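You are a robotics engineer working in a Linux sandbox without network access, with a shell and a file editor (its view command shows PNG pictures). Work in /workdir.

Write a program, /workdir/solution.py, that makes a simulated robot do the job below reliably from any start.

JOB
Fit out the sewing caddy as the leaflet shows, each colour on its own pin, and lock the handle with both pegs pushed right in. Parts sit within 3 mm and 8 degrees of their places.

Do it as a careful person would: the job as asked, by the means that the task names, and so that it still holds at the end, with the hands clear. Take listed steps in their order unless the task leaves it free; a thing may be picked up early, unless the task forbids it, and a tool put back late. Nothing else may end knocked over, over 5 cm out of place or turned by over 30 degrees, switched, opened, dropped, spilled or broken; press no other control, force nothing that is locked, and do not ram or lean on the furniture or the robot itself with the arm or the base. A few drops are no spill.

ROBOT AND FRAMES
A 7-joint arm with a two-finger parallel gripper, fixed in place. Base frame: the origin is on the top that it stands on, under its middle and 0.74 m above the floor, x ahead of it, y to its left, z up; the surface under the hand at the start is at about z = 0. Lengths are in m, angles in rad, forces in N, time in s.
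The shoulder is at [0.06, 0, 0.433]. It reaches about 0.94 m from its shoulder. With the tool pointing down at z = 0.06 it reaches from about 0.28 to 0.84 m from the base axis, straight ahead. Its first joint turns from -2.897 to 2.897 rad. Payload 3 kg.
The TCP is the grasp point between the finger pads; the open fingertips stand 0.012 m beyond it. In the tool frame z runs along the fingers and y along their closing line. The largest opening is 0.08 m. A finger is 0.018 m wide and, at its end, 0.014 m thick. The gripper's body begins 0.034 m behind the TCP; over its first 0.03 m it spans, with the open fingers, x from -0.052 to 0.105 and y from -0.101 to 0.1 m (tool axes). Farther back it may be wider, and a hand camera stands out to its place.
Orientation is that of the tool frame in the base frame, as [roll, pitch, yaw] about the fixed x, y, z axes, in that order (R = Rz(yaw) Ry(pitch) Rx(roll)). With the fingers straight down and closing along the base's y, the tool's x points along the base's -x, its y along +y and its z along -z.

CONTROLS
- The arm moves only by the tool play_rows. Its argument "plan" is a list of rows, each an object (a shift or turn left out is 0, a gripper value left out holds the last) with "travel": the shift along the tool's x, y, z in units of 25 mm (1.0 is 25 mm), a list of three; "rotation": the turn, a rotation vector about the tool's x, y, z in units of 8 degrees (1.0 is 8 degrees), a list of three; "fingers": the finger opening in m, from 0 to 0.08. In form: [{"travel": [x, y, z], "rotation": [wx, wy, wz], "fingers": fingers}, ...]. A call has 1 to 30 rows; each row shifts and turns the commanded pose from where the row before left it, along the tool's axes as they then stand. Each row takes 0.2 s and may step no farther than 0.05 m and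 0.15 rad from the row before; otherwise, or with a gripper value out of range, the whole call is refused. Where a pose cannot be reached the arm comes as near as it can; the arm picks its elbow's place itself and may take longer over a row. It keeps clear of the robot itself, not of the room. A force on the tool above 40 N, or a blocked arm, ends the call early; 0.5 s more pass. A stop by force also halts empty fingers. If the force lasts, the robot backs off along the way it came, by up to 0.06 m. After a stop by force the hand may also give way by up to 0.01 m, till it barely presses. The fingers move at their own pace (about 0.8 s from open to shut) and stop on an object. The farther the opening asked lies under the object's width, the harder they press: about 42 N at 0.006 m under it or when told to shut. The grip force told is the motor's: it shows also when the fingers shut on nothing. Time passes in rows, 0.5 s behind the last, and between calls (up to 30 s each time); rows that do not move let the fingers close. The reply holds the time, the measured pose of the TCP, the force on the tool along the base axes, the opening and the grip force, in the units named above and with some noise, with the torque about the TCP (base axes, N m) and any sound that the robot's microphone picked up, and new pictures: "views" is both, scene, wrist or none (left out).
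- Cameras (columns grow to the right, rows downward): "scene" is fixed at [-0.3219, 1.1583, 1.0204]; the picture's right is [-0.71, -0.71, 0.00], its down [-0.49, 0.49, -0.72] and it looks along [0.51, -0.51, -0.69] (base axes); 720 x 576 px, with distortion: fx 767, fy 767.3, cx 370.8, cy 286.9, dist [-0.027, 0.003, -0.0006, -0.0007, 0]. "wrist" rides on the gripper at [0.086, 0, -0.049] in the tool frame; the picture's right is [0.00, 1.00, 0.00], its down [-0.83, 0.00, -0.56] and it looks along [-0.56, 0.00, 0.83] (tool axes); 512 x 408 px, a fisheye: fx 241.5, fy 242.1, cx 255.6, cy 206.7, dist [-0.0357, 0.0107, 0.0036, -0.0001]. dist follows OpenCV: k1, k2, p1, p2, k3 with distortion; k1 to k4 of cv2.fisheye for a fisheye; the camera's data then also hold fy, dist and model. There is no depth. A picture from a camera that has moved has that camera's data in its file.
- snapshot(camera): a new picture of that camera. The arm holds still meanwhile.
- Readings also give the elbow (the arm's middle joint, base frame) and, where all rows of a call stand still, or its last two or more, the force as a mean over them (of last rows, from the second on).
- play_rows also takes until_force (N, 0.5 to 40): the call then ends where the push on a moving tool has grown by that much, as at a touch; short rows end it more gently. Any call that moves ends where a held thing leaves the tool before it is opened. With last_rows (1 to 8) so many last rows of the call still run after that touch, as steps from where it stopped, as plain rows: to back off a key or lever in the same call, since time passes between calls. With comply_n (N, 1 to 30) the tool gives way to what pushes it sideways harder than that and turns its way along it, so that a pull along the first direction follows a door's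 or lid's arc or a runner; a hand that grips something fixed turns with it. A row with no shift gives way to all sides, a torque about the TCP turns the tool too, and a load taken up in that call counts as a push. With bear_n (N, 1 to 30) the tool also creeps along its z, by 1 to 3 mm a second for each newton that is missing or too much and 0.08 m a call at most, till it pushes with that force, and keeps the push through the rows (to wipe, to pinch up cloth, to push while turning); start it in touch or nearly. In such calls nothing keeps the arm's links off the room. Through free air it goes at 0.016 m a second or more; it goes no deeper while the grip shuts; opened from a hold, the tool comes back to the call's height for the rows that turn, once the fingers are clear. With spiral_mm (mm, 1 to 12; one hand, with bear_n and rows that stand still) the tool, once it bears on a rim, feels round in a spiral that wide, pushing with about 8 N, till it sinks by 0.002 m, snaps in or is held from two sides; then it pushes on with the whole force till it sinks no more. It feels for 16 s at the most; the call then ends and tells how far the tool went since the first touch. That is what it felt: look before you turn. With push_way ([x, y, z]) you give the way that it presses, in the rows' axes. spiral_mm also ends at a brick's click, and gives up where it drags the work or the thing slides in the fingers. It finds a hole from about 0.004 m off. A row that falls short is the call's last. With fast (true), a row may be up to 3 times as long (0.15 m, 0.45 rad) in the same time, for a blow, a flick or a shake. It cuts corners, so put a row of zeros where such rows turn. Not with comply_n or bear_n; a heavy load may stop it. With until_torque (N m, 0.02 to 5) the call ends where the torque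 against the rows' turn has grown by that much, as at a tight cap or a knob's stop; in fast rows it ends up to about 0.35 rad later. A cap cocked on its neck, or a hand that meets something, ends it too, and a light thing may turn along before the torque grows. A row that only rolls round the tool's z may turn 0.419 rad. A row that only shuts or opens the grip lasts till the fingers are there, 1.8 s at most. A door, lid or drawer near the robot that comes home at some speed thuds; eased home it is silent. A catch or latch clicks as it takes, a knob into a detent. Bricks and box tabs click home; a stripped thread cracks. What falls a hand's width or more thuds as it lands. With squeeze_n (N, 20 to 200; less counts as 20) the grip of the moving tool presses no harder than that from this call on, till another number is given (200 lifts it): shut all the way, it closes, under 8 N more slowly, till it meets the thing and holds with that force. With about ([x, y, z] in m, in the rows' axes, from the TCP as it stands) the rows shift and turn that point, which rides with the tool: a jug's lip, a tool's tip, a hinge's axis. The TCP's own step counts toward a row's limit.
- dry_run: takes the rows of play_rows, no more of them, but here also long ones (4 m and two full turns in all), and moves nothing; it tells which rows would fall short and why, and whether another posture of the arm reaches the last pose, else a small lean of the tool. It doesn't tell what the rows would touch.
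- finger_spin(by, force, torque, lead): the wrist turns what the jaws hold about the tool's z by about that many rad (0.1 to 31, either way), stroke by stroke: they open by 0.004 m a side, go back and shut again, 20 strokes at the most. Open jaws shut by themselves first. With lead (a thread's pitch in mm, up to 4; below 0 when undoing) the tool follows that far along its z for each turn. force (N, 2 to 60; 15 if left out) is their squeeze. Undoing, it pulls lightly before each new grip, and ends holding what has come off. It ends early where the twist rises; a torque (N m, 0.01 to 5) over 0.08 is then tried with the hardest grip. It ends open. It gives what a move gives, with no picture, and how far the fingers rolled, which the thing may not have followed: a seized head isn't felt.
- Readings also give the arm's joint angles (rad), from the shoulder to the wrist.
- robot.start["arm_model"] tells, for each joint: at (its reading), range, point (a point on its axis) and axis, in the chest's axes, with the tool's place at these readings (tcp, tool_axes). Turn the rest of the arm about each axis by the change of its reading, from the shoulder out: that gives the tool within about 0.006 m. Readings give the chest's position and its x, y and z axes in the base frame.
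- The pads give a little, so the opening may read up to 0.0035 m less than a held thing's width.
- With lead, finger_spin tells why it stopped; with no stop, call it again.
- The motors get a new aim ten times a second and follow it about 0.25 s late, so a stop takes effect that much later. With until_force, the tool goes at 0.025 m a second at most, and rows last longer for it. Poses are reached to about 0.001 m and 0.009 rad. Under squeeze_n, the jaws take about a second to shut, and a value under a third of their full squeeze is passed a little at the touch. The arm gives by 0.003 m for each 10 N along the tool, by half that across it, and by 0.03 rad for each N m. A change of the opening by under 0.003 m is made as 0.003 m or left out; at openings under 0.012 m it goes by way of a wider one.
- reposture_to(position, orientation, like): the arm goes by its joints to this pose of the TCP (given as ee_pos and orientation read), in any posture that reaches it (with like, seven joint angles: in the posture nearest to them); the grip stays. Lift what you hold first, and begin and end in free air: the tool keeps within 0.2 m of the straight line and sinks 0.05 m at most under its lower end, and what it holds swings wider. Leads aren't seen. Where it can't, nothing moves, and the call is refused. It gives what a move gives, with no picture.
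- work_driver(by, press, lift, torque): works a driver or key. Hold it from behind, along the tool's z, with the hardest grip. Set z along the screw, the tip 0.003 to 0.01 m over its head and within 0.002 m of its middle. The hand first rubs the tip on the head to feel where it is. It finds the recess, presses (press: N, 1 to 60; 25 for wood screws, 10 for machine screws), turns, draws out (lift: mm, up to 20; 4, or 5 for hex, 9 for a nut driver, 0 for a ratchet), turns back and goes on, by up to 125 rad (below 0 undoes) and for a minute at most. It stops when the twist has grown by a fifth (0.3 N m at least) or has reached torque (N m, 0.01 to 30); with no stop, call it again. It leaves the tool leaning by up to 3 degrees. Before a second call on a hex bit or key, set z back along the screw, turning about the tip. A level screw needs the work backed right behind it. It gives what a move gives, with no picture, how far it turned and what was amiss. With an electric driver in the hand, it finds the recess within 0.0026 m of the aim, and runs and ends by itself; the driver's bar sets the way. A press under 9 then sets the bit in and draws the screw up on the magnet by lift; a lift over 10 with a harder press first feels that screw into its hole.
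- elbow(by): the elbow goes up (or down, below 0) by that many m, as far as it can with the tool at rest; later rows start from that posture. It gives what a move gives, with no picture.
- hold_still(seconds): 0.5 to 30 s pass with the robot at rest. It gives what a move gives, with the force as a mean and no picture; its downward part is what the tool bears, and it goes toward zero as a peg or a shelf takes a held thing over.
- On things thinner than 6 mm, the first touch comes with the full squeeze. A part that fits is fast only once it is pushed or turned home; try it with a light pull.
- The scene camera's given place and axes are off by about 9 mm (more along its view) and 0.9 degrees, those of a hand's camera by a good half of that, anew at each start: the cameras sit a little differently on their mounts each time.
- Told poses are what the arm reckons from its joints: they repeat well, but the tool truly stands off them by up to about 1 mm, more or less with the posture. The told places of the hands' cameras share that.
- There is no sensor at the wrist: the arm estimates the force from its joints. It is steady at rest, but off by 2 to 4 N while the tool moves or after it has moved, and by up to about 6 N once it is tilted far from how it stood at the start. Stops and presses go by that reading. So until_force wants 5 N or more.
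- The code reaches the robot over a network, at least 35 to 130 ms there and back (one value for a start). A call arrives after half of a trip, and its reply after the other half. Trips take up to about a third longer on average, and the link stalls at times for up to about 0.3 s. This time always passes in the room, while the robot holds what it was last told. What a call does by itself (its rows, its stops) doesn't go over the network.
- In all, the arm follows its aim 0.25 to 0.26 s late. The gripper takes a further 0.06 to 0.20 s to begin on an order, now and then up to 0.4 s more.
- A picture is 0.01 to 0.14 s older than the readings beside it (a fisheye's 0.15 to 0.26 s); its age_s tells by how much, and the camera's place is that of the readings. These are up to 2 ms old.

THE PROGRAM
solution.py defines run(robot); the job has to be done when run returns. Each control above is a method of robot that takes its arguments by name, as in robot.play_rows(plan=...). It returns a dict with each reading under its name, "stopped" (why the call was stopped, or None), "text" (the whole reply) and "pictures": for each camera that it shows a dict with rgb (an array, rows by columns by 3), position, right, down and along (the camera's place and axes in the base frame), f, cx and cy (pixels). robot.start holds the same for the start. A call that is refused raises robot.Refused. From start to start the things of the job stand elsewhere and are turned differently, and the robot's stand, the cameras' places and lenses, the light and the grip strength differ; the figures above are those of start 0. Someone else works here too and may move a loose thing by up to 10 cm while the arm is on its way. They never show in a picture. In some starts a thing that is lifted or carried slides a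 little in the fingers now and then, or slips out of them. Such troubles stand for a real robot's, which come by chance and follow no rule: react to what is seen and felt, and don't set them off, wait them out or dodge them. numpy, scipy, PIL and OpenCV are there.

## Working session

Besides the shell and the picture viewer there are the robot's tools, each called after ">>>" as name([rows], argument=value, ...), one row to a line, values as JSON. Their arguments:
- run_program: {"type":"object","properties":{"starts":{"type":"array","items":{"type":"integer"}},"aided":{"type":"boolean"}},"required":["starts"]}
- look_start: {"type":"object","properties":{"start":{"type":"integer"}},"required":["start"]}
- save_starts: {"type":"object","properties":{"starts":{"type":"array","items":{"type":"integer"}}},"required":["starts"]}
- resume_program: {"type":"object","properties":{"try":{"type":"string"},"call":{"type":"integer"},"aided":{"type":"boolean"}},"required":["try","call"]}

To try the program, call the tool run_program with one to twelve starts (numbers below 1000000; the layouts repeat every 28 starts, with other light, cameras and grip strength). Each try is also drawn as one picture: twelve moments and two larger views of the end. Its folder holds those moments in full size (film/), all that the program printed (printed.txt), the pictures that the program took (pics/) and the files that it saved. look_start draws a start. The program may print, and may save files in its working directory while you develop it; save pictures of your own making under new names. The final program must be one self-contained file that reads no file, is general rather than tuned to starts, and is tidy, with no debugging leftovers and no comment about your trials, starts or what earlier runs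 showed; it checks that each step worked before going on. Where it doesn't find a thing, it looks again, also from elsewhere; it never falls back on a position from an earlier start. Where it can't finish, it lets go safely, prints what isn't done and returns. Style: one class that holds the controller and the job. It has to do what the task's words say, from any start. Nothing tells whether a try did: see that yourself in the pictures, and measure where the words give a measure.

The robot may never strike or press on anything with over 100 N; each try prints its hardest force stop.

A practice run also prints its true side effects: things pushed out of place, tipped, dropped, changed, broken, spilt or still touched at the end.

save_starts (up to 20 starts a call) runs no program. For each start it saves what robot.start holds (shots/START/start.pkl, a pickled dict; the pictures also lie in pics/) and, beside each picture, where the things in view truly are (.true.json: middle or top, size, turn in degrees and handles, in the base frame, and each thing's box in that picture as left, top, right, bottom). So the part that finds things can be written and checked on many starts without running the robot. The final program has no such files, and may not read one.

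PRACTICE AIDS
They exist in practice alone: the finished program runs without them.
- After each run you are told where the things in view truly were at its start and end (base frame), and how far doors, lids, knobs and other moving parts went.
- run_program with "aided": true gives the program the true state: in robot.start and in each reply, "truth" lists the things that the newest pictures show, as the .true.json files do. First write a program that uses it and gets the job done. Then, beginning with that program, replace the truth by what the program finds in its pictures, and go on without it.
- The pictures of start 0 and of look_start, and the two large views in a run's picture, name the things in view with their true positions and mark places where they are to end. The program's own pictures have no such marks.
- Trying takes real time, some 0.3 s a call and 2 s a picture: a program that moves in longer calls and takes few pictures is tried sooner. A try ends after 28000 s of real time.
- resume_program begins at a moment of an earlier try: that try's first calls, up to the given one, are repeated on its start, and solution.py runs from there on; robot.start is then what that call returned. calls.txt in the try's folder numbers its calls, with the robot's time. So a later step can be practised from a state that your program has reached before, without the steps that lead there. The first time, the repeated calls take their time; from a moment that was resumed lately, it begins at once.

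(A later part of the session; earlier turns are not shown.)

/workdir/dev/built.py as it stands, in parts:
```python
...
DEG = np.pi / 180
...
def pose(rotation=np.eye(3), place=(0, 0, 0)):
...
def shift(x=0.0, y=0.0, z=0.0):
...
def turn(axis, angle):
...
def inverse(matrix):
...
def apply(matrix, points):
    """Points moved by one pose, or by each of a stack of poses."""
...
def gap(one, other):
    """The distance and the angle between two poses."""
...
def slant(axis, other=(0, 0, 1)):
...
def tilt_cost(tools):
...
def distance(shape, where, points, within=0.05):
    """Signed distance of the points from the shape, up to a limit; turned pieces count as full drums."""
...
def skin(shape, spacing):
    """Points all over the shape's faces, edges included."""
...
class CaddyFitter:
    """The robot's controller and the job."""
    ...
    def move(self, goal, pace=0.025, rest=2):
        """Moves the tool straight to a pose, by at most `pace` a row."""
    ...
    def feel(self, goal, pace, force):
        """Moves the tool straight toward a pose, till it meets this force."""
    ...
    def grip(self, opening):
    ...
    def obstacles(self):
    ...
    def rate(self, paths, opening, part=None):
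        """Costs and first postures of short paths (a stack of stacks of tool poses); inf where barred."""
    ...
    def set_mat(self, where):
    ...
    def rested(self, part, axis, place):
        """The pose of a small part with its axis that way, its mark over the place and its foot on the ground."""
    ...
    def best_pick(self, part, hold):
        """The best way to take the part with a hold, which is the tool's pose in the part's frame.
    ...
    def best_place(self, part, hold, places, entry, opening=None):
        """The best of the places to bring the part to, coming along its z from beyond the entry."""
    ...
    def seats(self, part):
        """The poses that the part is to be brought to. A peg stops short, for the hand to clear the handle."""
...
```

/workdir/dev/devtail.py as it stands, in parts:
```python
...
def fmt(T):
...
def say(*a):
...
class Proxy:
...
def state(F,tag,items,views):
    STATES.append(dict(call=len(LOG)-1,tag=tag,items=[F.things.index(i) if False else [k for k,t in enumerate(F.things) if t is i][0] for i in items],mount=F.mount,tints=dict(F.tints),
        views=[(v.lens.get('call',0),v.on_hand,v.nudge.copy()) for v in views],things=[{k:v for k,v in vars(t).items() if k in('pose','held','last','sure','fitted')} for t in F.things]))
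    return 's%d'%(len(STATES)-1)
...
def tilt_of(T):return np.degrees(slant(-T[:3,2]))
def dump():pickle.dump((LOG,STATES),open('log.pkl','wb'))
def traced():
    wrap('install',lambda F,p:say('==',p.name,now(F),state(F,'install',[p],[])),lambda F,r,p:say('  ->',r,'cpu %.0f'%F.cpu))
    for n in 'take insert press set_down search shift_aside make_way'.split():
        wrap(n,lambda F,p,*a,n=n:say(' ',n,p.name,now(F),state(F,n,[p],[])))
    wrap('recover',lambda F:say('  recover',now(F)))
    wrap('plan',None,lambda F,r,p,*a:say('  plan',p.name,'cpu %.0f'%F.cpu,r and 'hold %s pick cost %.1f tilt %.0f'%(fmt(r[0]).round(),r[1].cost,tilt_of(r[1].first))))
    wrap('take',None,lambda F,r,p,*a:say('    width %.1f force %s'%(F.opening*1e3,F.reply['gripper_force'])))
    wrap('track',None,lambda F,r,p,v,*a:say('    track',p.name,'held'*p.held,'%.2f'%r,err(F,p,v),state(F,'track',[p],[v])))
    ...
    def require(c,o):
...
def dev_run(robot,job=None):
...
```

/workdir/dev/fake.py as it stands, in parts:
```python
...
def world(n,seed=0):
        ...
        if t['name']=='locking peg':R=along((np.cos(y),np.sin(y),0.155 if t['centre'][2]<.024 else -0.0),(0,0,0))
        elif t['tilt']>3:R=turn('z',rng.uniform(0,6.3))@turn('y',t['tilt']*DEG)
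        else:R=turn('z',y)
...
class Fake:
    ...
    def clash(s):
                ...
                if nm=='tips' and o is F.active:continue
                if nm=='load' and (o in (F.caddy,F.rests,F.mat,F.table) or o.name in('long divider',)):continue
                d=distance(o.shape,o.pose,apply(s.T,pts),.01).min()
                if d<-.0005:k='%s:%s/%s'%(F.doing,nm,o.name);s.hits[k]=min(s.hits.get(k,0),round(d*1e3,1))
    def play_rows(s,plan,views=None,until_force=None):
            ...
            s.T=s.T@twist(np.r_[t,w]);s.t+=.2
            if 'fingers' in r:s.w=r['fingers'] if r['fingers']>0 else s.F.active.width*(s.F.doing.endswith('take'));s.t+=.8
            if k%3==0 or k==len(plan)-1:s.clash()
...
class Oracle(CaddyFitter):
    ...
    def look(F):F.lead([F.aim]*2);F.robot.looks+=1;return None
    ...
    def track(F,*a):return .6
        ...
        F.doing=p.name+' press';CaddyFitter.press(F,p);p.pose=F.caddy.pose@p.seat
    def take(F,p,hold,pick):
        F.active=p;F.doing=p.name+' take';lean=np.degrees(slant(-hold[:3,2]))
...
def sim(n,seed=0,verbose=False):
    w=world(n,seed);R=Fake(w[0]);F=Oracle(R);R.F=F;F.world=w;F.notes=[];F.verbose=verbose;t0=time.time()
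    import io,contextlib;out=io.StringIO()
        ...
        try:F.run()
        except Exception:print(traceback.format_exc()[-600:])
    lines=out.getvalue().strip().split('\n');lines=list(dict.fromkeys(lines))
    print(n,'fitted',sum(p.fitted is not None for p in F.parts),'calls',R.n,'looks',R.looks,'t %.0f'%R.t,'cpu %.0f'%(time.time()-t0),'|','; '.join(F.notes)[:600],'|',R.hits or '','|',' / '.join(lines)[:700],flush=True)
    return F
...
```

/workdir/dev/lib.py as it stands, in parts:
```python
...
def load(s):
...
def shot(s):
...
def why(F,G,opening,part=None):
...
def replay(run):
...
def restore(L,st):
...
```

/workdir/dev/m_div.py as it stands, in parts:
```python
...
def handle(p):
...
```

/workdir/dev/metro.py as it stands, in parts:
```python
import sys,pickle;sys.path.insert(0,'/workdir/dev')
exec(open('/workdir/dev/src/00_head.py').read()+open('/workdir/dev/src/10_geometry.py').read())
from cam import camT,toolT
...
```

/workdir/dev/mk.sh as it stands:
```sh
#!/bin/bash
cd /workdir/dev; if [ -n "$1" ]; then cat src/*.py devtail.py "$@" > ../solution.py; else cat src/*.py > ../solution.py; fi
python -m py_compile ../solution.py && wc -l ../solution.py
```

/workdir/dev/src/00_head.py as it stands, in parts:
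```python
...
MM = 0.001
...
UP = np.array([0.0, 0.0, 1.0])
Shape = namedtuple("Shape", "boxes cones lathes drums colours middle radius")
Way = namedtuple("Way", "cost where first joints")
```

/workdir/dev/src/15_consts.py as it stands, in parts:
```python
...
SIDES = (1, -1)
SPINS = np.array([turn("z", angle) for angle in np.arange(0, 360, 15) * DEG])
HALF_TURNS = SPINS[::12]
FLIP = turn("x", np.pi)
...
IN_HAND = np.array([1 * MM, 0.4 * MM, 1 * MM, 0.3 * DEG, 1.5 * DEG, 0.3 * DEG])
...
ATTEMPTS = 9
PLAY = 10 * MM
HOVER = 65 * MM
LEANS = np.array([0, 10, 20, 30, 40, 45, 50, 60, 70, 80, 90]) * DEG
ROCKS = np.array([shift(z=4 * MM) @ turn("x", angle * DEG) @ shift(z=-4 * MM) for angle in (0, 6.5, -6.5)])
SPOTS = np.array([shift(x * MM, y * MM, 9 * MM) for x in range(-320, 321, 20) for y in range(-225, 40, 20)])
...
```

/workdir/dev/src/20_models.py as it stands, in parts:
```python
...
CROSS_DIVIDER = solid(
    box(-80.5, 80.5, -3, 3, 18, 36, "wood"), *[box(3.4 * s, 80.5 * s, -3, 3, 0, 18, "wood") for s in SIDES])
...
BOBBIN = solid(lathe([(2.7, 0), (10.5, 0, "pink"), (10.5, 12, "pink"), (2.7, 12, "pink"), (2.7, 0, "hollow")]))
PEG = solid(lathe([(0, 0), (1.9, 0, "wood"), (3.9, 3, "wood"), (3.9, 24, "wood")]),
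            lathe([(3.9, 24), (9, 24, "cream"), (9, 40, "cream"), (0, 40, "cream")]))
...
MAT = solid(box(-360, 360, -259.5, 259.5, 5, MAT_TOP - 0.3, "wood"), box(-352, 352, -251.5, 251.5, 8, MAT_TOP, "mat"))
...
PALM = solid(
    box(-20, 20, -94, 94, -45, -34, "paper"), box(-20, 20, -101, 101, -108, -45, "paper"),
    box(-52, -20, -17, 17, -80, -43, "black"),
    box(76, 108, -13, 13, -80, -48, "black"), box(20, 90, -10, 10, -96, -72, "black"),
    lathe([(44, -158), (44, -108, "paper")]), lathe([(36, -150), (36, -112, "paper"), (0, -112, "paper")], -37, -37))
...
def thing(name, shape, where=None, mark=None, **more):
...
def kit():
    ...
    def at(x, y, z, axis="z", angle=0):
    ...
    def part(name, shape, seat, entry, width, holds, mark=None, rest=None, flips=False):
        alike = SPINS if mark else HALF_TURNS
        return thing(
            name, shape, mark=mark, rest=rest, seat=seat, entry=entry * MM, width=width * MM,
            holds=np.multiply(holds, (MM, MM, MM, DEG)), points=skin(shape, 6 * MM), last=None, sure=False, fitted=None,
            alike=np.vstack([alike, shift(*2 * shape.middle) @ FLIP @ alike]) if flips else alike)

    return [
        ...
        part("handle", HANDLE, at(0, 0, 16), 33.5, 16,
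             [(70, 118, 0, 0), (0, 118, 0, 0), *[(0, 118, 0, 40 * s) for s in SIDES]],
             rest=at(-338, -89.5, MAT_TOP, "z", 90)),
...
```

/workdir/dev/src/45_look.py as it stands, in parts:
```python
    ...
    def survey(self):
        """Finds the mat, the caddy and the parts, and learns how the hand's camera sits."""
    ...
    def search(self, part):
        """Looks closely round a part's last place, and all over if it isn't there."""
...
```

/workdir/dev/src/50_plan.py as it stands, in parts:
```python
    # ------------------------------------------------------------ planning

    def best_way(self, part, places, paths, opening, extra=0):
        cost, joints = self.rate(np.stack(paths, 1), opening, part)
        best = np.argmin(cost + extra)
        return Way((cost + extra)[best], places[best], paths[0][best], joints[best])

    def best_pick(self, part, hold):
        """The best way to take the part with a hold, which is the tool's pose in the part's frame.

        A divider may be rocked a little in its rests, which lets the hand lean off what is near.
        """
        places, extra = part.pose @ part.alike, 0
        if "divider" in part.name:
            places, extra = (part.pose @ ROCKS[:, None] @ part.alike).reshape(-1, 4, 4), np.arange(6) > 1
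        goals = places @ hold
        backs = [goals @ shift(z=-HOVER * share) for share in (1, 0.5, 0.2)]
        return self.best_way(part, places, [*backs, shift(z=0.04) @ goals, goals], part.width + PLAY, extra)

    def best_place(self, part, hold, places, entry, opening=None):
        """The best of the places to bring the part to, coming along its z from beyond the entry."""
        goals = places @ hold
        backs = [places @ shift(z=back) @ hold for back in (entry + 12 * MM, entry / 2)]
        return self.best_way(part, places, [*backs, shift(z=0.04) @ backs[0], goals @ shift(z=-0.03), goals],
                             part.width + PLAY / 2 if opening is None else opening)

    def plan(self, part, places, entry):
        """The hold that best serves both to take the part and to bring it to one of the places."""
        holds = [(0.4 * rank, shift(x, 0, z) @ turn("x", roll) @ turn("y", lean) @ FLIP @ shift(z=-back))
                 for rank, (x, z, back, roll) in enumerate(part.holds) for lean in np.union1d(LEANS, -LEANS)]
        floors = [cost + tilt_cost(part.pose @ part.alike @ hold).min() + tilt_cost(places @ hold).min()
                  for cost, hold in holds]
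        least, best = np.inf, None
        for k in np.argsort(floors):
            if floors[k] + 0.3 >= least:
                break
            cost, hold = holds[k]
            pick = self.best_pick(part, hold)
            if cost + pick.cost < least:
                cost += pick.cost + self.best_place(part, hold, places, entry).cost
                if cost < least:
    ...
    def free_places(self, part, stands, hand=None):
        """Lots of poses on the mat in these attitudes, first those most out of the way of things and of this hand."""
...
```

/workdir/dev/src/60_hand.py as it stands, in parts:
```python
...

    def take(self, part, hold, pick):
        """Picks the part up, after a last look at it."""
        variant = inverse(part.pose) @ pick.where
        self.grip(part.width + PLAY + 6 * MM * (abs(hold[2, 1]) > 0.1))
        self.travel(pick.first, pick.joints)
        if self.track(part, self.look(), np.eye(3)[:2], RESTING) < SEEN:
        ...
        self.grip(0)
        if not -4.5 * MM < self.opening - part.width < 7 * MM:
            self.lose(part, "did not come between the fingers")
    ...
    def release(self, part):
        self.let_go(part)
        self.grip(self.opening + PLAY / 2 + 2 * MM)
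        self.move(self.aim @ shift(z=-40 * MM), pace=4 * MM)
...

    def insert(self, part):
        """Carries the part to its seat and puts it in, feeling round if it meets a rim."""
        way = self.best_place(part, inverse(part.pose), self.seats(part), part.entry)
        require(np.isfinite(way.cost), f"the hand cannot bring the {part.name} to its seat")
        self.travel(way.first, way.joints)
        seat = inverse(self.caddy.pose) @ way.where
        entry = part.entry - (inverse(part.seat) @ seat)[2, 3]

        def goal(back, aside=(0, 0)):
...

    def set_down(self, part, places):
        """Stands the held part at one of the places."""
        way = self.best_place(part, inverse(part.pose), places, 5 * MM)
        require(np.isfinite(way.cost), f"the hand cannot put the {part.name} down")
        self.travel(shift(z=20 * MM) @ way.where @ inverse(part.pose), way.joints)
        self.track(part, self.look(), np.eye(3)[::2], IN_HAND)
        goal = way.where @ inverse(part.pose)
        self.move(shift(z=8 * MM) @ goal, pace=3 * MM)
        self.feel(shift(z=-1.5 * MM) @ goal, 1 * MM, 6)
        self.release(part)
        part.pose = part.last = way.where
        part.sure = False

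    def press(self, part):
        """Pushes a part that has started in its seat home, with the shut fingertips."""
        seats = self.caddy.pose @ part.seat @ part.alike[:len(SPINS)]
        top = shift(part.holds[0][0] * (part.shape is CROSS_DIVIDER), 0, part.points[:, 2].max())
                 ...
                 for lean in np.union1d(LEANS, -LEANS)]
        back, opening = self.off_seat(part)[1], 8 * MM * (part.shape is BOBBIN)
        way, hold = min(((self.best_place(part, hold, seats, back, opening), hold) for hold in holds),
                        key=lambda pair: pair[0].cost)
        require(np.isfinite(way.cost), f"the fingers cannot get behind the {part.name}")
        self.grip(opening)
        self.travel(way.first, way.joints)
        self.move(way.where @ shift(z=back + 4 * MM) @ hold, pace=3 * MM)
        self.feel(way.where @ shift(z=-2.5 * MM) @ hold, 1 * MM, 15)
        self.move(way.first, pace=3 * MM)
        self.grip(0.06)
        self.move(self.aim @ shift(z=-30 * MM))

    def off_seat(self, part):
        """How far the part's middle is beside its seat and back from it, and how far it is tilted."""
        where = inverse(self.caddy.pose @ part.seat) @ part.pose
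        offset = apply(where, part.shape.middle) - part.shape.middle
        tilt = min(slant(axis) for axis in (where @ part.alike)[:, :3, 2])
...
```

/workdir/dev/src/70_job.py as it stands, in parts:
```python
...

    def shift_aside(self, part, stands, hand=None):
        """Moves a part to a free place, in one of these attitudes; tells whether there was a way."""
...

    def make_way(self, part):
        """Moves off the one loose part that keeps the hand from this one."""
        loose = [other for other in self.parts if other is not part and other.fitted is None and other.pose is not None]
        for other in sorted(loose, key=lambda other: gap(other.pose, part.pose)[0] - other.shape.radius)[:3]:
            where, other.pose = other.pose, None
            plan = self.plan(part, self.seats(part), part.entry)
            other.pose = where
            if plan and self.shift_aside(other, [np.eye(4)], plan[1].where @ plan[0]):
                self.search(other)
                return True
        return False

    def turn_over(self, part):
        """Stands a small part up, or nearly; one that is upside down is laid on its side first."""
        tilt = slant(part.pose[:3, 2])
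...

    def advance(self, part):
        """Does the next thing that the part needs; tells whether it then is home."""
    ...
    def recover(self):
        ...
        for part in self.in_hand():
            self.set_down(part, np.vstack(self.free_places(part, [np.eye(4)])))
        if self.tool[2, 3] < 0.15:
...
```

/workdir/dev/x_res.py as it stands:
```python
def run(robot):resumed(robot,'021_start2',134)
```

```bash
cd /workdir/dev; cat > t44.py <<'EOF'
from lib import *
L,S=replay('023');L0,S0=replay('021');L[0]=L0[0]
F,V,_=restore(L,S[23]);p=F.parts[14];print(fmt(p.pose),apply(p.pose,p.points)[:,2].min())
for x,z,back,roll in p.holds[[0,3]]:
  for lean in (-90,-80,-70,-60,-45,45,60,70,80,90):
    hold=shift(x,0,z)@turn('y',lean*DEG)@FLIP@shift(z=-back)
    a=F.best_pick(p,hold);b=F.best_place(p,hold,F.seats(p),p.entry)
    G=p.pose@p.alike@hold;g=G[np.argmin(G[:,2,2])]
    print(z,back,lean,'%.1f %.1f'%(a.cost,b.cost),why(F,g,p.width+PLAY,p)[:150])
EOF
OMP_NUM_THREADS=1 python t44.py
```

```text
[328.35 -76.77  10.36 177.62  87.89   4.42] 0.0004345932428723026
0.038 0.005 -90 inf inf m-1.00 q4 2.89 tips/mat -1@[  9 -28   8]
0.038 0.005 -80 inf 2.9 m-1.00 q4 2.92 tips/mat -1@[  5 -28   8]; tips/table 1@[ 9 28 12]
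0.038 0.005 -70 inf 1.9 m-1.00 q4 2.96 tips/mat -1@[  9 -28   3]; tips/table -0@[ 9 28 12]
0.038 0.005 -60 inf 3.2 m-1.00 q4 2.96 palm/mat -0@[108 -13 -59]; palm/table -3@[108  13 -48]; tips/mat -1@[  9 -28   3]; tips/table -1@[ 9 28 12]
0.038 0.005 -45 inf inf m-1.00 q4 2.90 palm/mat 1@[ 87 -13 -80]; palm/table -24@[ 97 -13 -48]; palm/rests 5@[ 20 -73 -34]; palm/pedestal -5@[  44    6 -158]; tips/mat -1@[  9
0.038 0.005 45 inf inf m-1.00 q4 2.90 palm/mat 2@[-52  17 -52]; palm/table 4@[-52 -17 -43]; palm/rests 5@[-20  73 -34]; palm/pedestal -11@[ -50  -71 -150]; tips/mat -1@[-9 2
0.038 0.005 60 inf 2.4 m-1.00 q4 3.01 palm/pedestal -1@[ -73  -37 -150]; tips/mat -1@[-9 28  3]; tips/table -1@[ -9 -28  12]
0.038 0.005 70 inf 1.4 m-1.00 q4 2.97 tips/mat -1@[-9 28  3]; tips/table -0@[ -9 -28  12]
0.038 0.005 80 inf 1.1 m-1.00 q4 2.92 tips/mat -1@[-5 28  8]; tips/table 1@[ -9 -28  12]
0.038 0.005 90 inf 3.5 m-1.00 q4 2.88 tips/mat -1@[-9 28  8]
0.041 0.0075 -90 inf 3.6 m-1.00 q4 2.90 tips/mat 0@[  0 -28  12]
0.041 0.0075 -80 inf 2.4 m-1.00 q4 2.93 tips/mat -1@[  9 -28   8]
0.041 0.0075 -70 inf 1.7 m-1.00 q4 2.97 tips/mat -1@[  9 -28   8]; tips/table 2@[ 9 28 12]
0.041 0.0075 -60 inf 4.1 m-1.00 q4 2.97 palm/mat -0@[108 -13 -59]; palm/table -1@[108  13 -48]; tips/mat -1@[  5 -28   8]; tips/table 1@[ 9 28 12]
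0.041 0.0075 -45 inf inf m-1.00 q4 2.91 palm/mat -0@[ 87 -13 -80]; palm/table -25@[108  13 -59]; palm/rests 6@[ 20 -73 -34]; palm/pedestal -10@[  44    6 -158]; tips/mat -1@[ 
0.041 0.0075 45 inf inf m-1.00 q4 2.91 palm/mat 2@[-52  17 -43]; palm/table 6@[-52 -17 -43]; palm/rests 6@[-20  73 -34]; palm/pedestal -12@[ -50  -71 -150]; tips/mat -1@[-9 2
0.041 0.0075 60 inf 2.1 m-1.00 q4 2.97 palm/pedestal -3@[ -73  -37 -140]; tips/mat -1@[-5 28  8]; tips/table 1@[ -9 -28  12]
0.041 0.0075 70 inf 1.4 m-1.00 q4 2.98 tips/mat -1@[-9 28  8]; tips/table 2@[ -9 -28  12]
0.041 0.0075 80 inf 1.1 m-1.00 q4 2.93 tips/mat -1@[-9 28  8]
0.041 0.0075 90 inf 2.6 m-1.00 q4 2.89 tips/mat 0@[ 0 28 12]
```

```bash
cd /workdir/dev; python - <<'EOF'
def sub(f,a,b):
    s=open(f).read();assert a in s,(f,a);open(f,'w').write(s.replace(a,b,1))
sub('src/00_head.py','Way = namedtuple("Way", "cost where first joints")\n','''Hold = namedtuple("Hold", "cost pose width")
Way = namedtuple("Way", "cost where first joints")
Errand = namedtuple("Errand", "cost places entry")
Plan = namedtuple("Plan", "cost hold pick errand")
''')
sub('src/15_consts.py','PLAY = 10 * MM','PLAY = 7 * MM')
sub('src/15_consts.py','LEANS = np.array([0, 10, 20, 30, 40, 45, 50, 60, 70, 80, 90]) * DEG','LEANS = np.union1d(np.arange(-140, 141, 10), [-135, -45, 45, 135]) * DEG')
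sub('src/20_models.py','''        alike = SPINS if mark else HALF_TURNS
        return thing(
            name, shape, mark=mark, rest=rest, seat=seat, entry=entry * MM, width=width * MM,
            holds=np.multiply(holds, (MM, MM, MM, DEG)), points=skin(shape, 6 * MM), last=None, sure=False, fitted=None,
            alike=np.vstack([alike, shift(*2 * shape.middle) @ FLIP @ alike]) if flips else alike)
''','''        alike, middle = SPINS if mark else HALF_TURNS, shape.middle
        holds = [Hold(0.4 * rank, at(x, 0, z, "x", roll) @ turn("y", lean) @ FLIP @ shift(z=-back * MM), width * MM)
                 for rank, (x, z, back, roll) in enumerate(holds) for lean in LEANS]
        if mark and shape is not PEG:
            holds += [Hold(3, shift(*middle) @ turn("x", 90 * DEG * s) @ shift(z=-5 * MM), 2 * middle[2]) for s in SIDES]
        return thing(
            name, shape, mark=mark, rest=rest, seat=seat, entry=entry * MM, holds=holds, points=skin(shape, 6 * MM),
            alike=np.vstack([alike, shift(*2 * middle) @ FLIP @ alike]) if flips else alike,
            last=None, sure=False, fitted=None, shifts=0)
''')
open('src/50_plan.py','w').write('''    # ------------------------------------------------------------ planning

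    def best_way(self, part, places, paths, opening, extra=0):
        cost, joints = self.rate(np.stack(paths, 1), opening, part)
        best = np.argmin(cost + extra)
        return Way((cost + extra)[best], places[best], paths[0][best], joints[best])

    def best_pick(self, part, hold):
        """The best way to take the part with this hold.

        A divider may be rocked a little in its rests, which lets the hand lean off what is near.
        """
        places, extra = part.pose @ part.alike, 0
        if "divider" in part.name:
            places, extra = (part.pose @ ROCKS[:, None] @ part.alike).reshape(-1, 4, 4), np.arange(6) > 1
        goals = places @ hold.pose
        backs = [goals @ shift(z=-HOVER * share) for share in (1, 0.5, 0.2)]
        return self.best_way(part, places, [*backs, shift(z=0.04) @ goals, goals], hold.width + PLAY, extra)

    def best_place(self, part, hold, errand):
        """The best of an errand's places to bring the part to, coming along its z or from above."""
        goals = errand.places @ hold.pose
        backs = [errand.places @ shift(z=errand.entry * share) @ hold.pose for share in (1, 0.5)]
        first = errand.places @ shift(z=errand.entry + 12 * MM) @ hold.pose if errand.entry else shift(z=0.02) @ goals
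        paths = [first, *backs, shift(z=0.04) @ first, goals @ shift(z=-0.03), goals]
        return self.best_way(part, errand.places, paths, hold.width + 5 * MM)

    def plan(self, part, errands):
        """The hold and the errand that together cost least, or None."""
        picks, best = {}, Plan(np.inf, None, None, None)
        tilts = [hold.cost + tilt_cost(part.pose @ part.alike @ hold.pose).min() for hold in part.holds]
        floors = [(tilt + errand.cost + tilt_cost(errand.places @ hold.pose).min(), k, errand)
                  for k, (tilt, hold) in enumerate(zip(tilts, part.holds)) for errand in errands]
        for floor, k, errand in sorted(floors, key=lambda row: row[0]):
            if floor + 0.3 >= best.cost:
                break
            hold = part.holds[k]
            if k not in picks:
                picks[k] = self.best_pick(part, hold)
            cost = hold.cost + picks[k].cost + errand.cost
            if cost < best.cost:
                cost += self.best_place(part, hold, errand).cost
                best = min(best, Plan(cost, hold, picks[k], errand), key=lambda plan: plan.cost)
        return best if best.hold else None

    def seating(self, part):
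        """The errand of bringing the part to its seat. A peg stops short, for the hand to clear the handle."""
        short = 10 * MM * (part.shape is PEG)
        return Errand(0, self.caddy.pose @ part.seat @ shift(z=short) @ part.alike[:len(SPINS)], part.entry - short)

    def free_spots(self, part, hand=None):
        """Level poses on the mat, first those where the part is most clear of things and of a hand at this pose."""
        spots = (self.mat.pose @ SPOTS[:, None] @ (SPINS[:1] if part.mark else SPINS[:12:2])).reshape(-1, 4, 4)
        points = apply(spots, part.points[::len(part.points) // 60])
        on_mat = distance(MAT, self.mat.pose, points * (1, 1, 0) + 7 * MM * UP).max(1) < 0
        cost = np.where(on_mat, (norm((spots[:, :3, 3] - self.pivots[0])[:, :2], axis=1) - 0.5) ** 2 / 2, np.inf)
        for other in self.obstacles() + [thing("hand", PALM, hand)] * (hand is not None):
            if other is not part and other is not self.mat and other is not self.table:
                ample = 0.04 if other is self.rests or other is self.leaflet and not part.mark else 0.14
                room = distance(other.shape, other.pose, points, ample).min(1)
                cost += np.where(room > 6 * MM, (1 - room / ample) ** 2 * ample, np.inf)
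        return spots[[k for k in np.argsort(cost)[:36:3] if np.isfinite(cost[k])]]

    def shifting(self, part, hand=None):
        """Errands of putting the part down in a free spot: upright, nearly upright or on its side."""
        tipping = np.arctan2(part.points[:, 0].max(), part.shape.middle[2])
        stands = [(0, 0), (1.5, 0.3 * tipping), (3.5, 0.55 * tipping), (8, 90 * DEG)] if part.mark else [(0, 0)]
        spots, errands = self.free_spots(part, hand), []
        for cost, tilt in [(0, 90 * DEG)] if part.shape is PEG else stands:
            stand = shift(z=-apply(turn("y", tilt), part.points)[:, 2].min()) @ turn("y", tilt) @ HALF_TURNS
            places = spots[:, None, None] @ (SPINS[::2] if part.mark else SPINS[:1])[:, None] @ stand
            errands += [Errand(7 + 8 * part.shifts + cost + k / 2, places[k:k + 3].reshape(-1, 4, 4), 0)
                        for k in range(0, len(spots), 3)]
        return errands

''')
s=open('src/60_hand.py').read()
s=s.replace('''    def take(self, part, hold, pick):
        """Picks the part up, after a last look at it."""
        variant = inverse(part.pose) @ pick.where
        self.grip(part.width + PLAY + 6 * MM * (abs(hold[2, 1]) > 0.1))
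        self.travel(pick.first, pick.joints)''','''    def take(self, part, plan):
        """Picks the part up, after a last look at it."""
        _, hold, width = plan.hold
        variant = inverse(part.pose) @ plan.pick.where
        self.grip(width + PLAY)
        self.travel(plan.pick.first, plan.pick.joints)''').replace('self.opening - part.width < 7 * MM','self.opening - width < 4.5 * MM')
s=s.replace('self.grip(self.opening + PLAY / 2 + 2 * MM)','self.grip(self.opening + 6 * MM)')
s=s.replace('''        way = self.best_place(part, inverse(part.pose), self.seats(part), part.entry)
        require(np.isfinite(way.cost), f"the hand cannot bring the {part.name} to its seat")
        self.travel(way.first, way.joints)
        seat = inverse(self.caddy.pose) @ way.where
        entry = part.entry - (inverse(part.seat) @ seat)[2, 3]
''','''        errand = self.seating(part)
        seat, entry = inverse(self.caddy.pose) @ self.carry(part, [errand]), errand.entry
''')
s=s.replace('''    def insert(self, part):''','''    def carry(self, part, errands):
        """Carries the held part to just before the best of the errands' places, and gives that place."""
        hold = Hold(0, inverse(part.pose), self.opening)
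        ways = [(self.best_place(part, hold, errand), errand.cost) for errand in errands]
        way = min(ways, key=lambda pair: pair[0].cost + pair[1])[0]
        require(np.isfinite(way.cost), f"the hand cannot bring the {part.name} to its place")
        self.travel(way.first, way.joints)
        return way.where

    def insert(self, part):''')
s=s.replace('''    def set_down(self, part, places):
        """Stands the held part at one of the places."""
        way = self.best_place(part, inverse(part.pose), places, 5 * MM)
        require(np.isfinite(way.cost), f"the hand cannot put the {part.name} down")
        self.travel(shift(z=20 * MM) @ way.where @ inverse(part.pose), way.joints)
        self.track(part, self.look(), np.eye(3)[::2], IN_HAND)
        goal = way.where @ inverse(part.pose)
''','''    def set_down(self, part, errands):
        place = self.carry(part, errands)
        self.track(part, self.look(), np.eye(3)[::2], IN_HAND)
        goal = place @ inverse(part.pose)
''').replace('''        part.pose = part.last = way.where
        part.sure = False''','''        part.pose, part.last, part.sure, part.shifts = place, place, False, part.shifts + 1''')
i=s.index('        seats = self.caddy.pose @ part.seat @ part.alike');j=s.index('    def off_seat')
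s=s[:i]+'''        back, opening = self.off_seat(part)[1], 8 * MM * (part.shape is BOBBIN)
        errand = Errand(0, self.caddy.pose @ part.seat @ part.alike[:len(SPINS)], max(back, 1 * MM))
        top = shift(20 * MM * (part.shape is CROSS_DIVIDER), 0, part.points[:, 2].max())
        holds = [top @ turn("y", lean) @ FLIP @ shift(-8 * MM * np.sign(lean), 0, -11 * MM) for lean in LEANS]
        way, hold = min(((self.best_place(part, Hold(0, hold, opening - 5 * MM), errand), hold) for hold in holds),
                        key=lambda pair: pair[0].cost)
        require(np.isfinite(way.cost), f"the fingers cannot get behind the {part.name}")
        self.grip(opening)
        self.travel(way.first, way.joints)
        self.move(way.where @ shift(z=back + 4 * MM) @ hold, pace=3 * MM)
        self.feel(way.where @ shift(z=-6 * MM) @ hold, 1 * MM, 20)
        self.move(way.first, pace=3 * MM)
        self.grip(0.06)
        self.move(self.aim @ shift(z=-30 * MM))

'''+s[j:]
open('src/60_hand.py','w').write(s)
s=open('src/70_job.py').read()
i=s.index('    def shift_aside');j=s.index('    def advance')
s=s[:i]+'''    def make_way(self, part):
        """Moves off the one loose part that keeps the hand from this one."""
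        loose = [other for other in self.parts if other is not part and other.fitted is None and other.pose is not None]
        for other in sorted(loose, key=lambda other: gap(other.pose, part.pose)[0] - other.shape.radius)[:3]:
            where, other.pose = other.pose, None
            plan = self.plan(part, [self.seating(part), *self.shifting(part)])
            other.pose = where
            if plan := plan and self.plan(other, self.shifting(other, plan.pick.where @ plan.hold.pose)):
                self.take(other, plan)
                self.set_down(other, [plan.errand])
                return self.search(other)
        raise RuntimeError(f"there is no way to grasp the {part.name}")

'''+s[j:]
s=s.replace('''            plan = self.plan(part, self.seats(part), part.entry)
            if not plan:
                require(self.turn_over(part) or self.make_way(part), f"there is no way to grasp the {part.name}")
                return False
            self.take(part, *plan)
            self.insert(part)
''','''            plan = self.plan(part, [self.seating(part), *self.shifting(part)])
            if not plan:
                return self.make_way(part)
            self.take(part, plan)
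            if not plan.errand.entry:
                return self.set_down(part, [plan.errand])
            self.insert(part)
''').replace('self.set_down(part, np.vstack(self.free_places(part, [np.eye(4)])))','self.set_down(part, self.shifting(part))')
open('src/70_job.py','w').write(s)
sub('src/20_models.py','[(70, 118, 0, 0), (0, 118, 0, 0), *[(0, 118, 0, 40 * s) for s in SIDES]]','[(70, 118, 0, 0), (0, 118, 0, 0), *[(0, 118, 0, 40 * s) for s in SIDES]]')
sub('src/20_models.py','''@ shift(z=-back * MM), width * MM)
''','''@ shift(z=-back * MM),
                      (width + 5 * bool(roll)) * MM)
''')
sub('devtail.py',"""r and 'hold %s pick cost %.1f tilt %.0f'%(fmt(r[0]).round(),r[1].cost,tilt_of(r[1].first))""","""r and 'cost %.1f hold %s pick cost %.1f tilt %.0f errand %.1f'%(r.cost,fmt(r.hold.pose).round(),r.pick.cost,tilt_of(r.pick.first),r.errand.cost)""")
sub('devtail.py',"if k in('pose','held','last','sure','fitted')","if k in('pose','held','last','sure','fitted','shifts')")
s=open('fake.py').read()
i=s.index('    def take(F');j=s.index('def sim')
s=s[:i]+'''    def take(F,p,plan):
        F.active=p;F.doing=p.name+' take';F.width=plan.hold.width;rest=plan.cost-plan.hold.cost-plan.pick.cost-plan.errand.cost
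        if F.verbose or plan.cost>7:F.notes.append('%s %.0f+%.1f(t%.0f)+%.1f+e%.0f'%(p.name,plan.hold.cost,plan.pick.cost,tilt_of(plan.pick.first),rest,plan.errand.cost))
        CaddyFitter.take(F,p,plan)
    def insert(F,p):
        F.doing=p.name+' insert';CaddyFitter.insert(F,p)
    def set_down(F,p,places):
        F.doing=p.name+' down';CaddyFitter.set_down(F,p,places);a=slant(p.pose[:3,2])
        F.notes.append('DOWN %s t%.0f'%((apply(inverse(F.mat.pose)@p.pose,p.shape.middle)[:2]*1e3).round().astype(int),a/DEG))
        if 1*DEG<a<35*DEG:p.pose=p.last=F.rested(p,UP,apply(p.pose,(0,0,p.mark[1]*MM)))
    def recover(F):
        F.fails=getattr(F,'fails',0)+1
        if F.fails==1:pickle.dump((F.mat.pose,F.tool,F.joints,F.opening,[(t.pose,t.held) for t in F.things],getattr(F,'goal',None)),open('/tmp/fail%d.pkl'%F.n,'wb'))
        if F.fails>2:raise KeyboardInterrupt
        CaddyFitter.recover(F)
    def travel(F,*a):F.goal=a;CaddyFitter.travel(F,*a)
def failed(n):
    F=shot(n)[0];M,F.tool,F.joints,F.opening,W,goal=pickle.load(open('/tmp/fail%d.pkl'%n,'rb'));F.set_mat(M)
    for t,(p,h) in zip(F.things,W):t.pose,t.held=p,h
    return F,goal
'''+s[j:]
s=s.replace("s.F.active.width*(","s.F.width*(").replace("F.world=w;","F.world=w;F.n=n;").replace("        except Exception:print","        except KeyboardInterrupt:pass\n        except Exception:print")
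s=s.replace("R=turn('z',rng.uniform(0,6.3))@","R=turn('z',y+np.pi/2*(1 if seed%2 else -1) if t['tilt']>60 and seed<2 else rng.uniform(0,6.3))@").replace("round(d*1e3,1))","round(float(d)*1e3,1))").replace("or o.name in('long divider',))","or o.name in('long divider','handle') and 'insert' in F.doing)").replace("'; '.join(F.notes)","'; '.join(n for n in F.notes if n!='tour 10')")
open('fake.py','w').write(s)
EOF
./mk.sh x_res.py; export OMP_NUM_THREADS=1; (timeout 500 python fake.py "[2,5]" 0 > /tmp/f1.txt 2>&1 &  timeout 500 python fake.py "[0,3]" 0 > /tmp/f2.txt 2>&1; wait); cat /tmp/f1.txt /tmp/f2.txt
```

```text
1449 ../solution.py
2 fitted 16 calls 456 looks 98 t 810 cpu 73 | handle 0+0.4(t0)+0.0+e7; DOWN [-20  35] t0; bobbin 0+5.3(t20)+1.7+e0 |  | 
5 fitted 2 calls 329 looks 68 t 556 cpu 64 | handle 0+1.0(t10)+0.1+e7; DOWN [ -40 -105] t0; cross divider 0+0.4(t20)+0.6+e7; DOWN [-300  -65] t0; cross divider 0+0.6(t20)+0.6+e15; DOWN [-300  -65] t0; cross divider 0+0.6(t20)+0.6+e23; DOWN [-300  -65] t0; cross divider 0+0.6(t20)+0.6+e31; DOWN [-300  -65] t0; cross divider 0+0.6(t20)+0.6+e39; DOWN [-300  -65] t0; cross divider 0+0.6(t20)+0.6+e47; DOWN [-300  -65] t0; cross divider 0+0.6(t20)+0.6+e55; DOWN [-300  -65] t0; cross divider 0+0.6(t20)+0.6+e63; DOWN [-300  -65] t0 |  | 
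0 fitted 16 calls 458 looks 98 t 806 cpu 80 | handle 1+2.0(t40)+1.8+e7; DOWN [-60  35] t0; peg 1+4.8(t18)+1.4+e0 |  | 
3 fitted 15 calls 425 looks 93 t 753 cpu 83 | handle 1+2.0(t40)+1.8+e7; DOWN [-20  35] t0 | {'orange reel take:load/peg': -1.5} | peg: there is no way to grasp the peg
```

```bash
cd /workdir/dev; python - <<'EOF'
def sub(f,a,b):
    s=open(f).read();assert a in s,(f,a);open(f,'w').write(s.replace(a,b,1))
sub('src/50_plan.py','''        on_mat = distance(MAT, self.mat.pose, points * (1, 1, 0) + 7 * MM * UP).max(1) < 0
''','''        on_mat = distance(MAT, self.mat.pose, points * (1, 1, 0) + 7 * MM * UP).max(1) < 0
        points = np.hstack([points, points * (1, 1, 0) + 40 * MM * UP])
''')
EOF
cat > t45.py <<'EOF'
from fake import *
F,goal=failed(int(sys.argv[1]));p=F.parts[int(sys.argv[2])];print(fmt(p.pose),fmt(inverse(F.mat.pose)@p.pose),'z',p.pose[:3,2],apply(p.pose,p.points)[:,2].min())
E=F.seating(p)
for h in p.holds:
    G=p.pose@p.alike@h.pose;t=tilt_cost(G);g=G[np.argmin(t)]
    if t.min()>2.5 or h.cost not in eval(sys.argv[3]):continue
    a=F.best_pick(p,h);b=F.best_place(p,h,E)
    print(fmt(h.pose).round(),'%.1f %.1f'%(a.cost,b.cost),why(F,g,h.width+PLAY,p)[:130])
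EOF
OMP_NUM_THREADS=1 python t45.py 3 15 "[0,3]"
```

```text
[ 97.09 267.35   6.94   0.    81.19 -25.  ] [ 232.65 -320.41    6.94   -0.     81.19   65.  ] z [ 0.9  -0.42  0.15] 0.002255248074266994
[ -4.   0.  36.  -0. -60. 180.] inf inf m0.45 q4 2.59 palm/pedestal -17@[  0 101 -87]; tips/table 2@[ -9 -26  12]
[ -5.   0.  36.  -0. -70. 180.] inf inf m0.35 q4 2.69 palm/pedestal -17@[ 20  69 -66]
[ -5.   0.  37.  -0. -80. 180.] inf inf m0.22 q4 2.82 palm/pedestal -16@[-20  80 -76]
[ -5.   0.  38. 180. -90.   0.] inf inf m0.17 q4 2.85 palm/pedestal -17@[ 10 101 -66]
[ -5.   0.  39. 180. -80.   0.] inf 2.9 m0.09 q4 2.86 palm/pedestal -17@[-20  69 -66]
[ -5.   0.  40. 180. -70.   0.] inf inf m0.09 q4 2.85 palm/pedestal -17@[-10 101 -66]
[ -4.   0.  40. 180. -60.   0.] inf inf m0.18 q4 2.84 palm/pedestal -17@[ 10 101 -76]
[ -4.   0.  41. 180. -50.   0.] inf inf m0.25 q4 2.78 palm/mat -1@[ 97 -13 -48]; palm/table 2@[108 -13 -48]; palm/pedestal -17@[-20  48 -66]
[ -4.   0.  42. 180. -45.   0.] inf inf m0.36 q4 2.68 palm/mat -2@[ 97 -13 -59]; palm/table -8@[108 -13 -48]; palm/pedestal -17@[-10 101 -76]; tips/table 2@[  9 -26  12]
[ -3.   0.  42. 180. -40.   0.] inf inf m0.24 q4 2.61 palm/mat -1@[108 -13 -80]; palm/table -18@[108 -13 -48]; palm/pedestal -15@[-20  90 -76]; tips/table 2@[  9 -26  12]
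[  3.   0.  42. 180.  40.   0.] inf inf m0.43 q4 2.61 palm/mat 6@[-52 -17 -43]; palm/pedestal -15@[  20 -101  -76]; tips/table 2@[-9 12 12]
[  4.   0.  42. 180.  45.   0.] inf inf m0.36 q4 2.68 palm/pedestal -17@[  10 -101  -76]; tips/table 2@[-9 23 12]
[  4.   0.  41. 180.  50.   0.] inf inf m0.25 q4 2.78 palm/pedestal -17@[  20 -101  -66]
[  4.   0.  40. 180.  60.   0.] inf inf m0.18 q4 2.84 palm/pedestal -17@[ -10 -101  -76]
[  5.   0.  40. 180.  70.   0.] inf inf m0.09 q4 2.86 palm/pedestal -17@[  10 -101  -66]
[  5.   0.  39. 180.  80.   0.] inf 1.3 m0.09 q4 2.86 palm/pedestal -17@[  20 -101  -66]
[  5.   0.  38. 180.  90.   0.] inf 3.0 m0.16 q4 2.84 palm/pedestal -17@[ -10 -101  -66]
[  5.   0.  37.  -0.  80. 180.] inf inf m0.28 q4 2.76 palm/pedestal -16@[  20 -101  -76]
[  5.   0.  36.  -0.  70. 180.] inf inf m0.33 q4 2.71 palm/table 7@[108 -13 -48]; palm/pedestal -17@[ -20 -101  -66]
[  4.   0.  36.  -0.  60. 180.] inf inf m0.18 q4 2.66 palm/table -14@[108 -13 -48]; palm/pedestal -17@[   0 -101  -87]; tips/table 2@[ 9 20 12]<sys>:0: UserWarning: Gimbal lock detected. Setting third angle to zero since it is not possible to uniquely determine all angles.
```

```bash
cd /workdir/dev; cat > x_sur.py <<'EOF'
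def job(F):
    F.survey()
    for p in F.parts:
        if not p.sure:
            try:F.search(p)
            except RuntimeError as e:say(e)
def run(robot):dev_run(robot,job)
EOF
./mk.sh x_sur.py
```

```text
1456 ../solution.py
```

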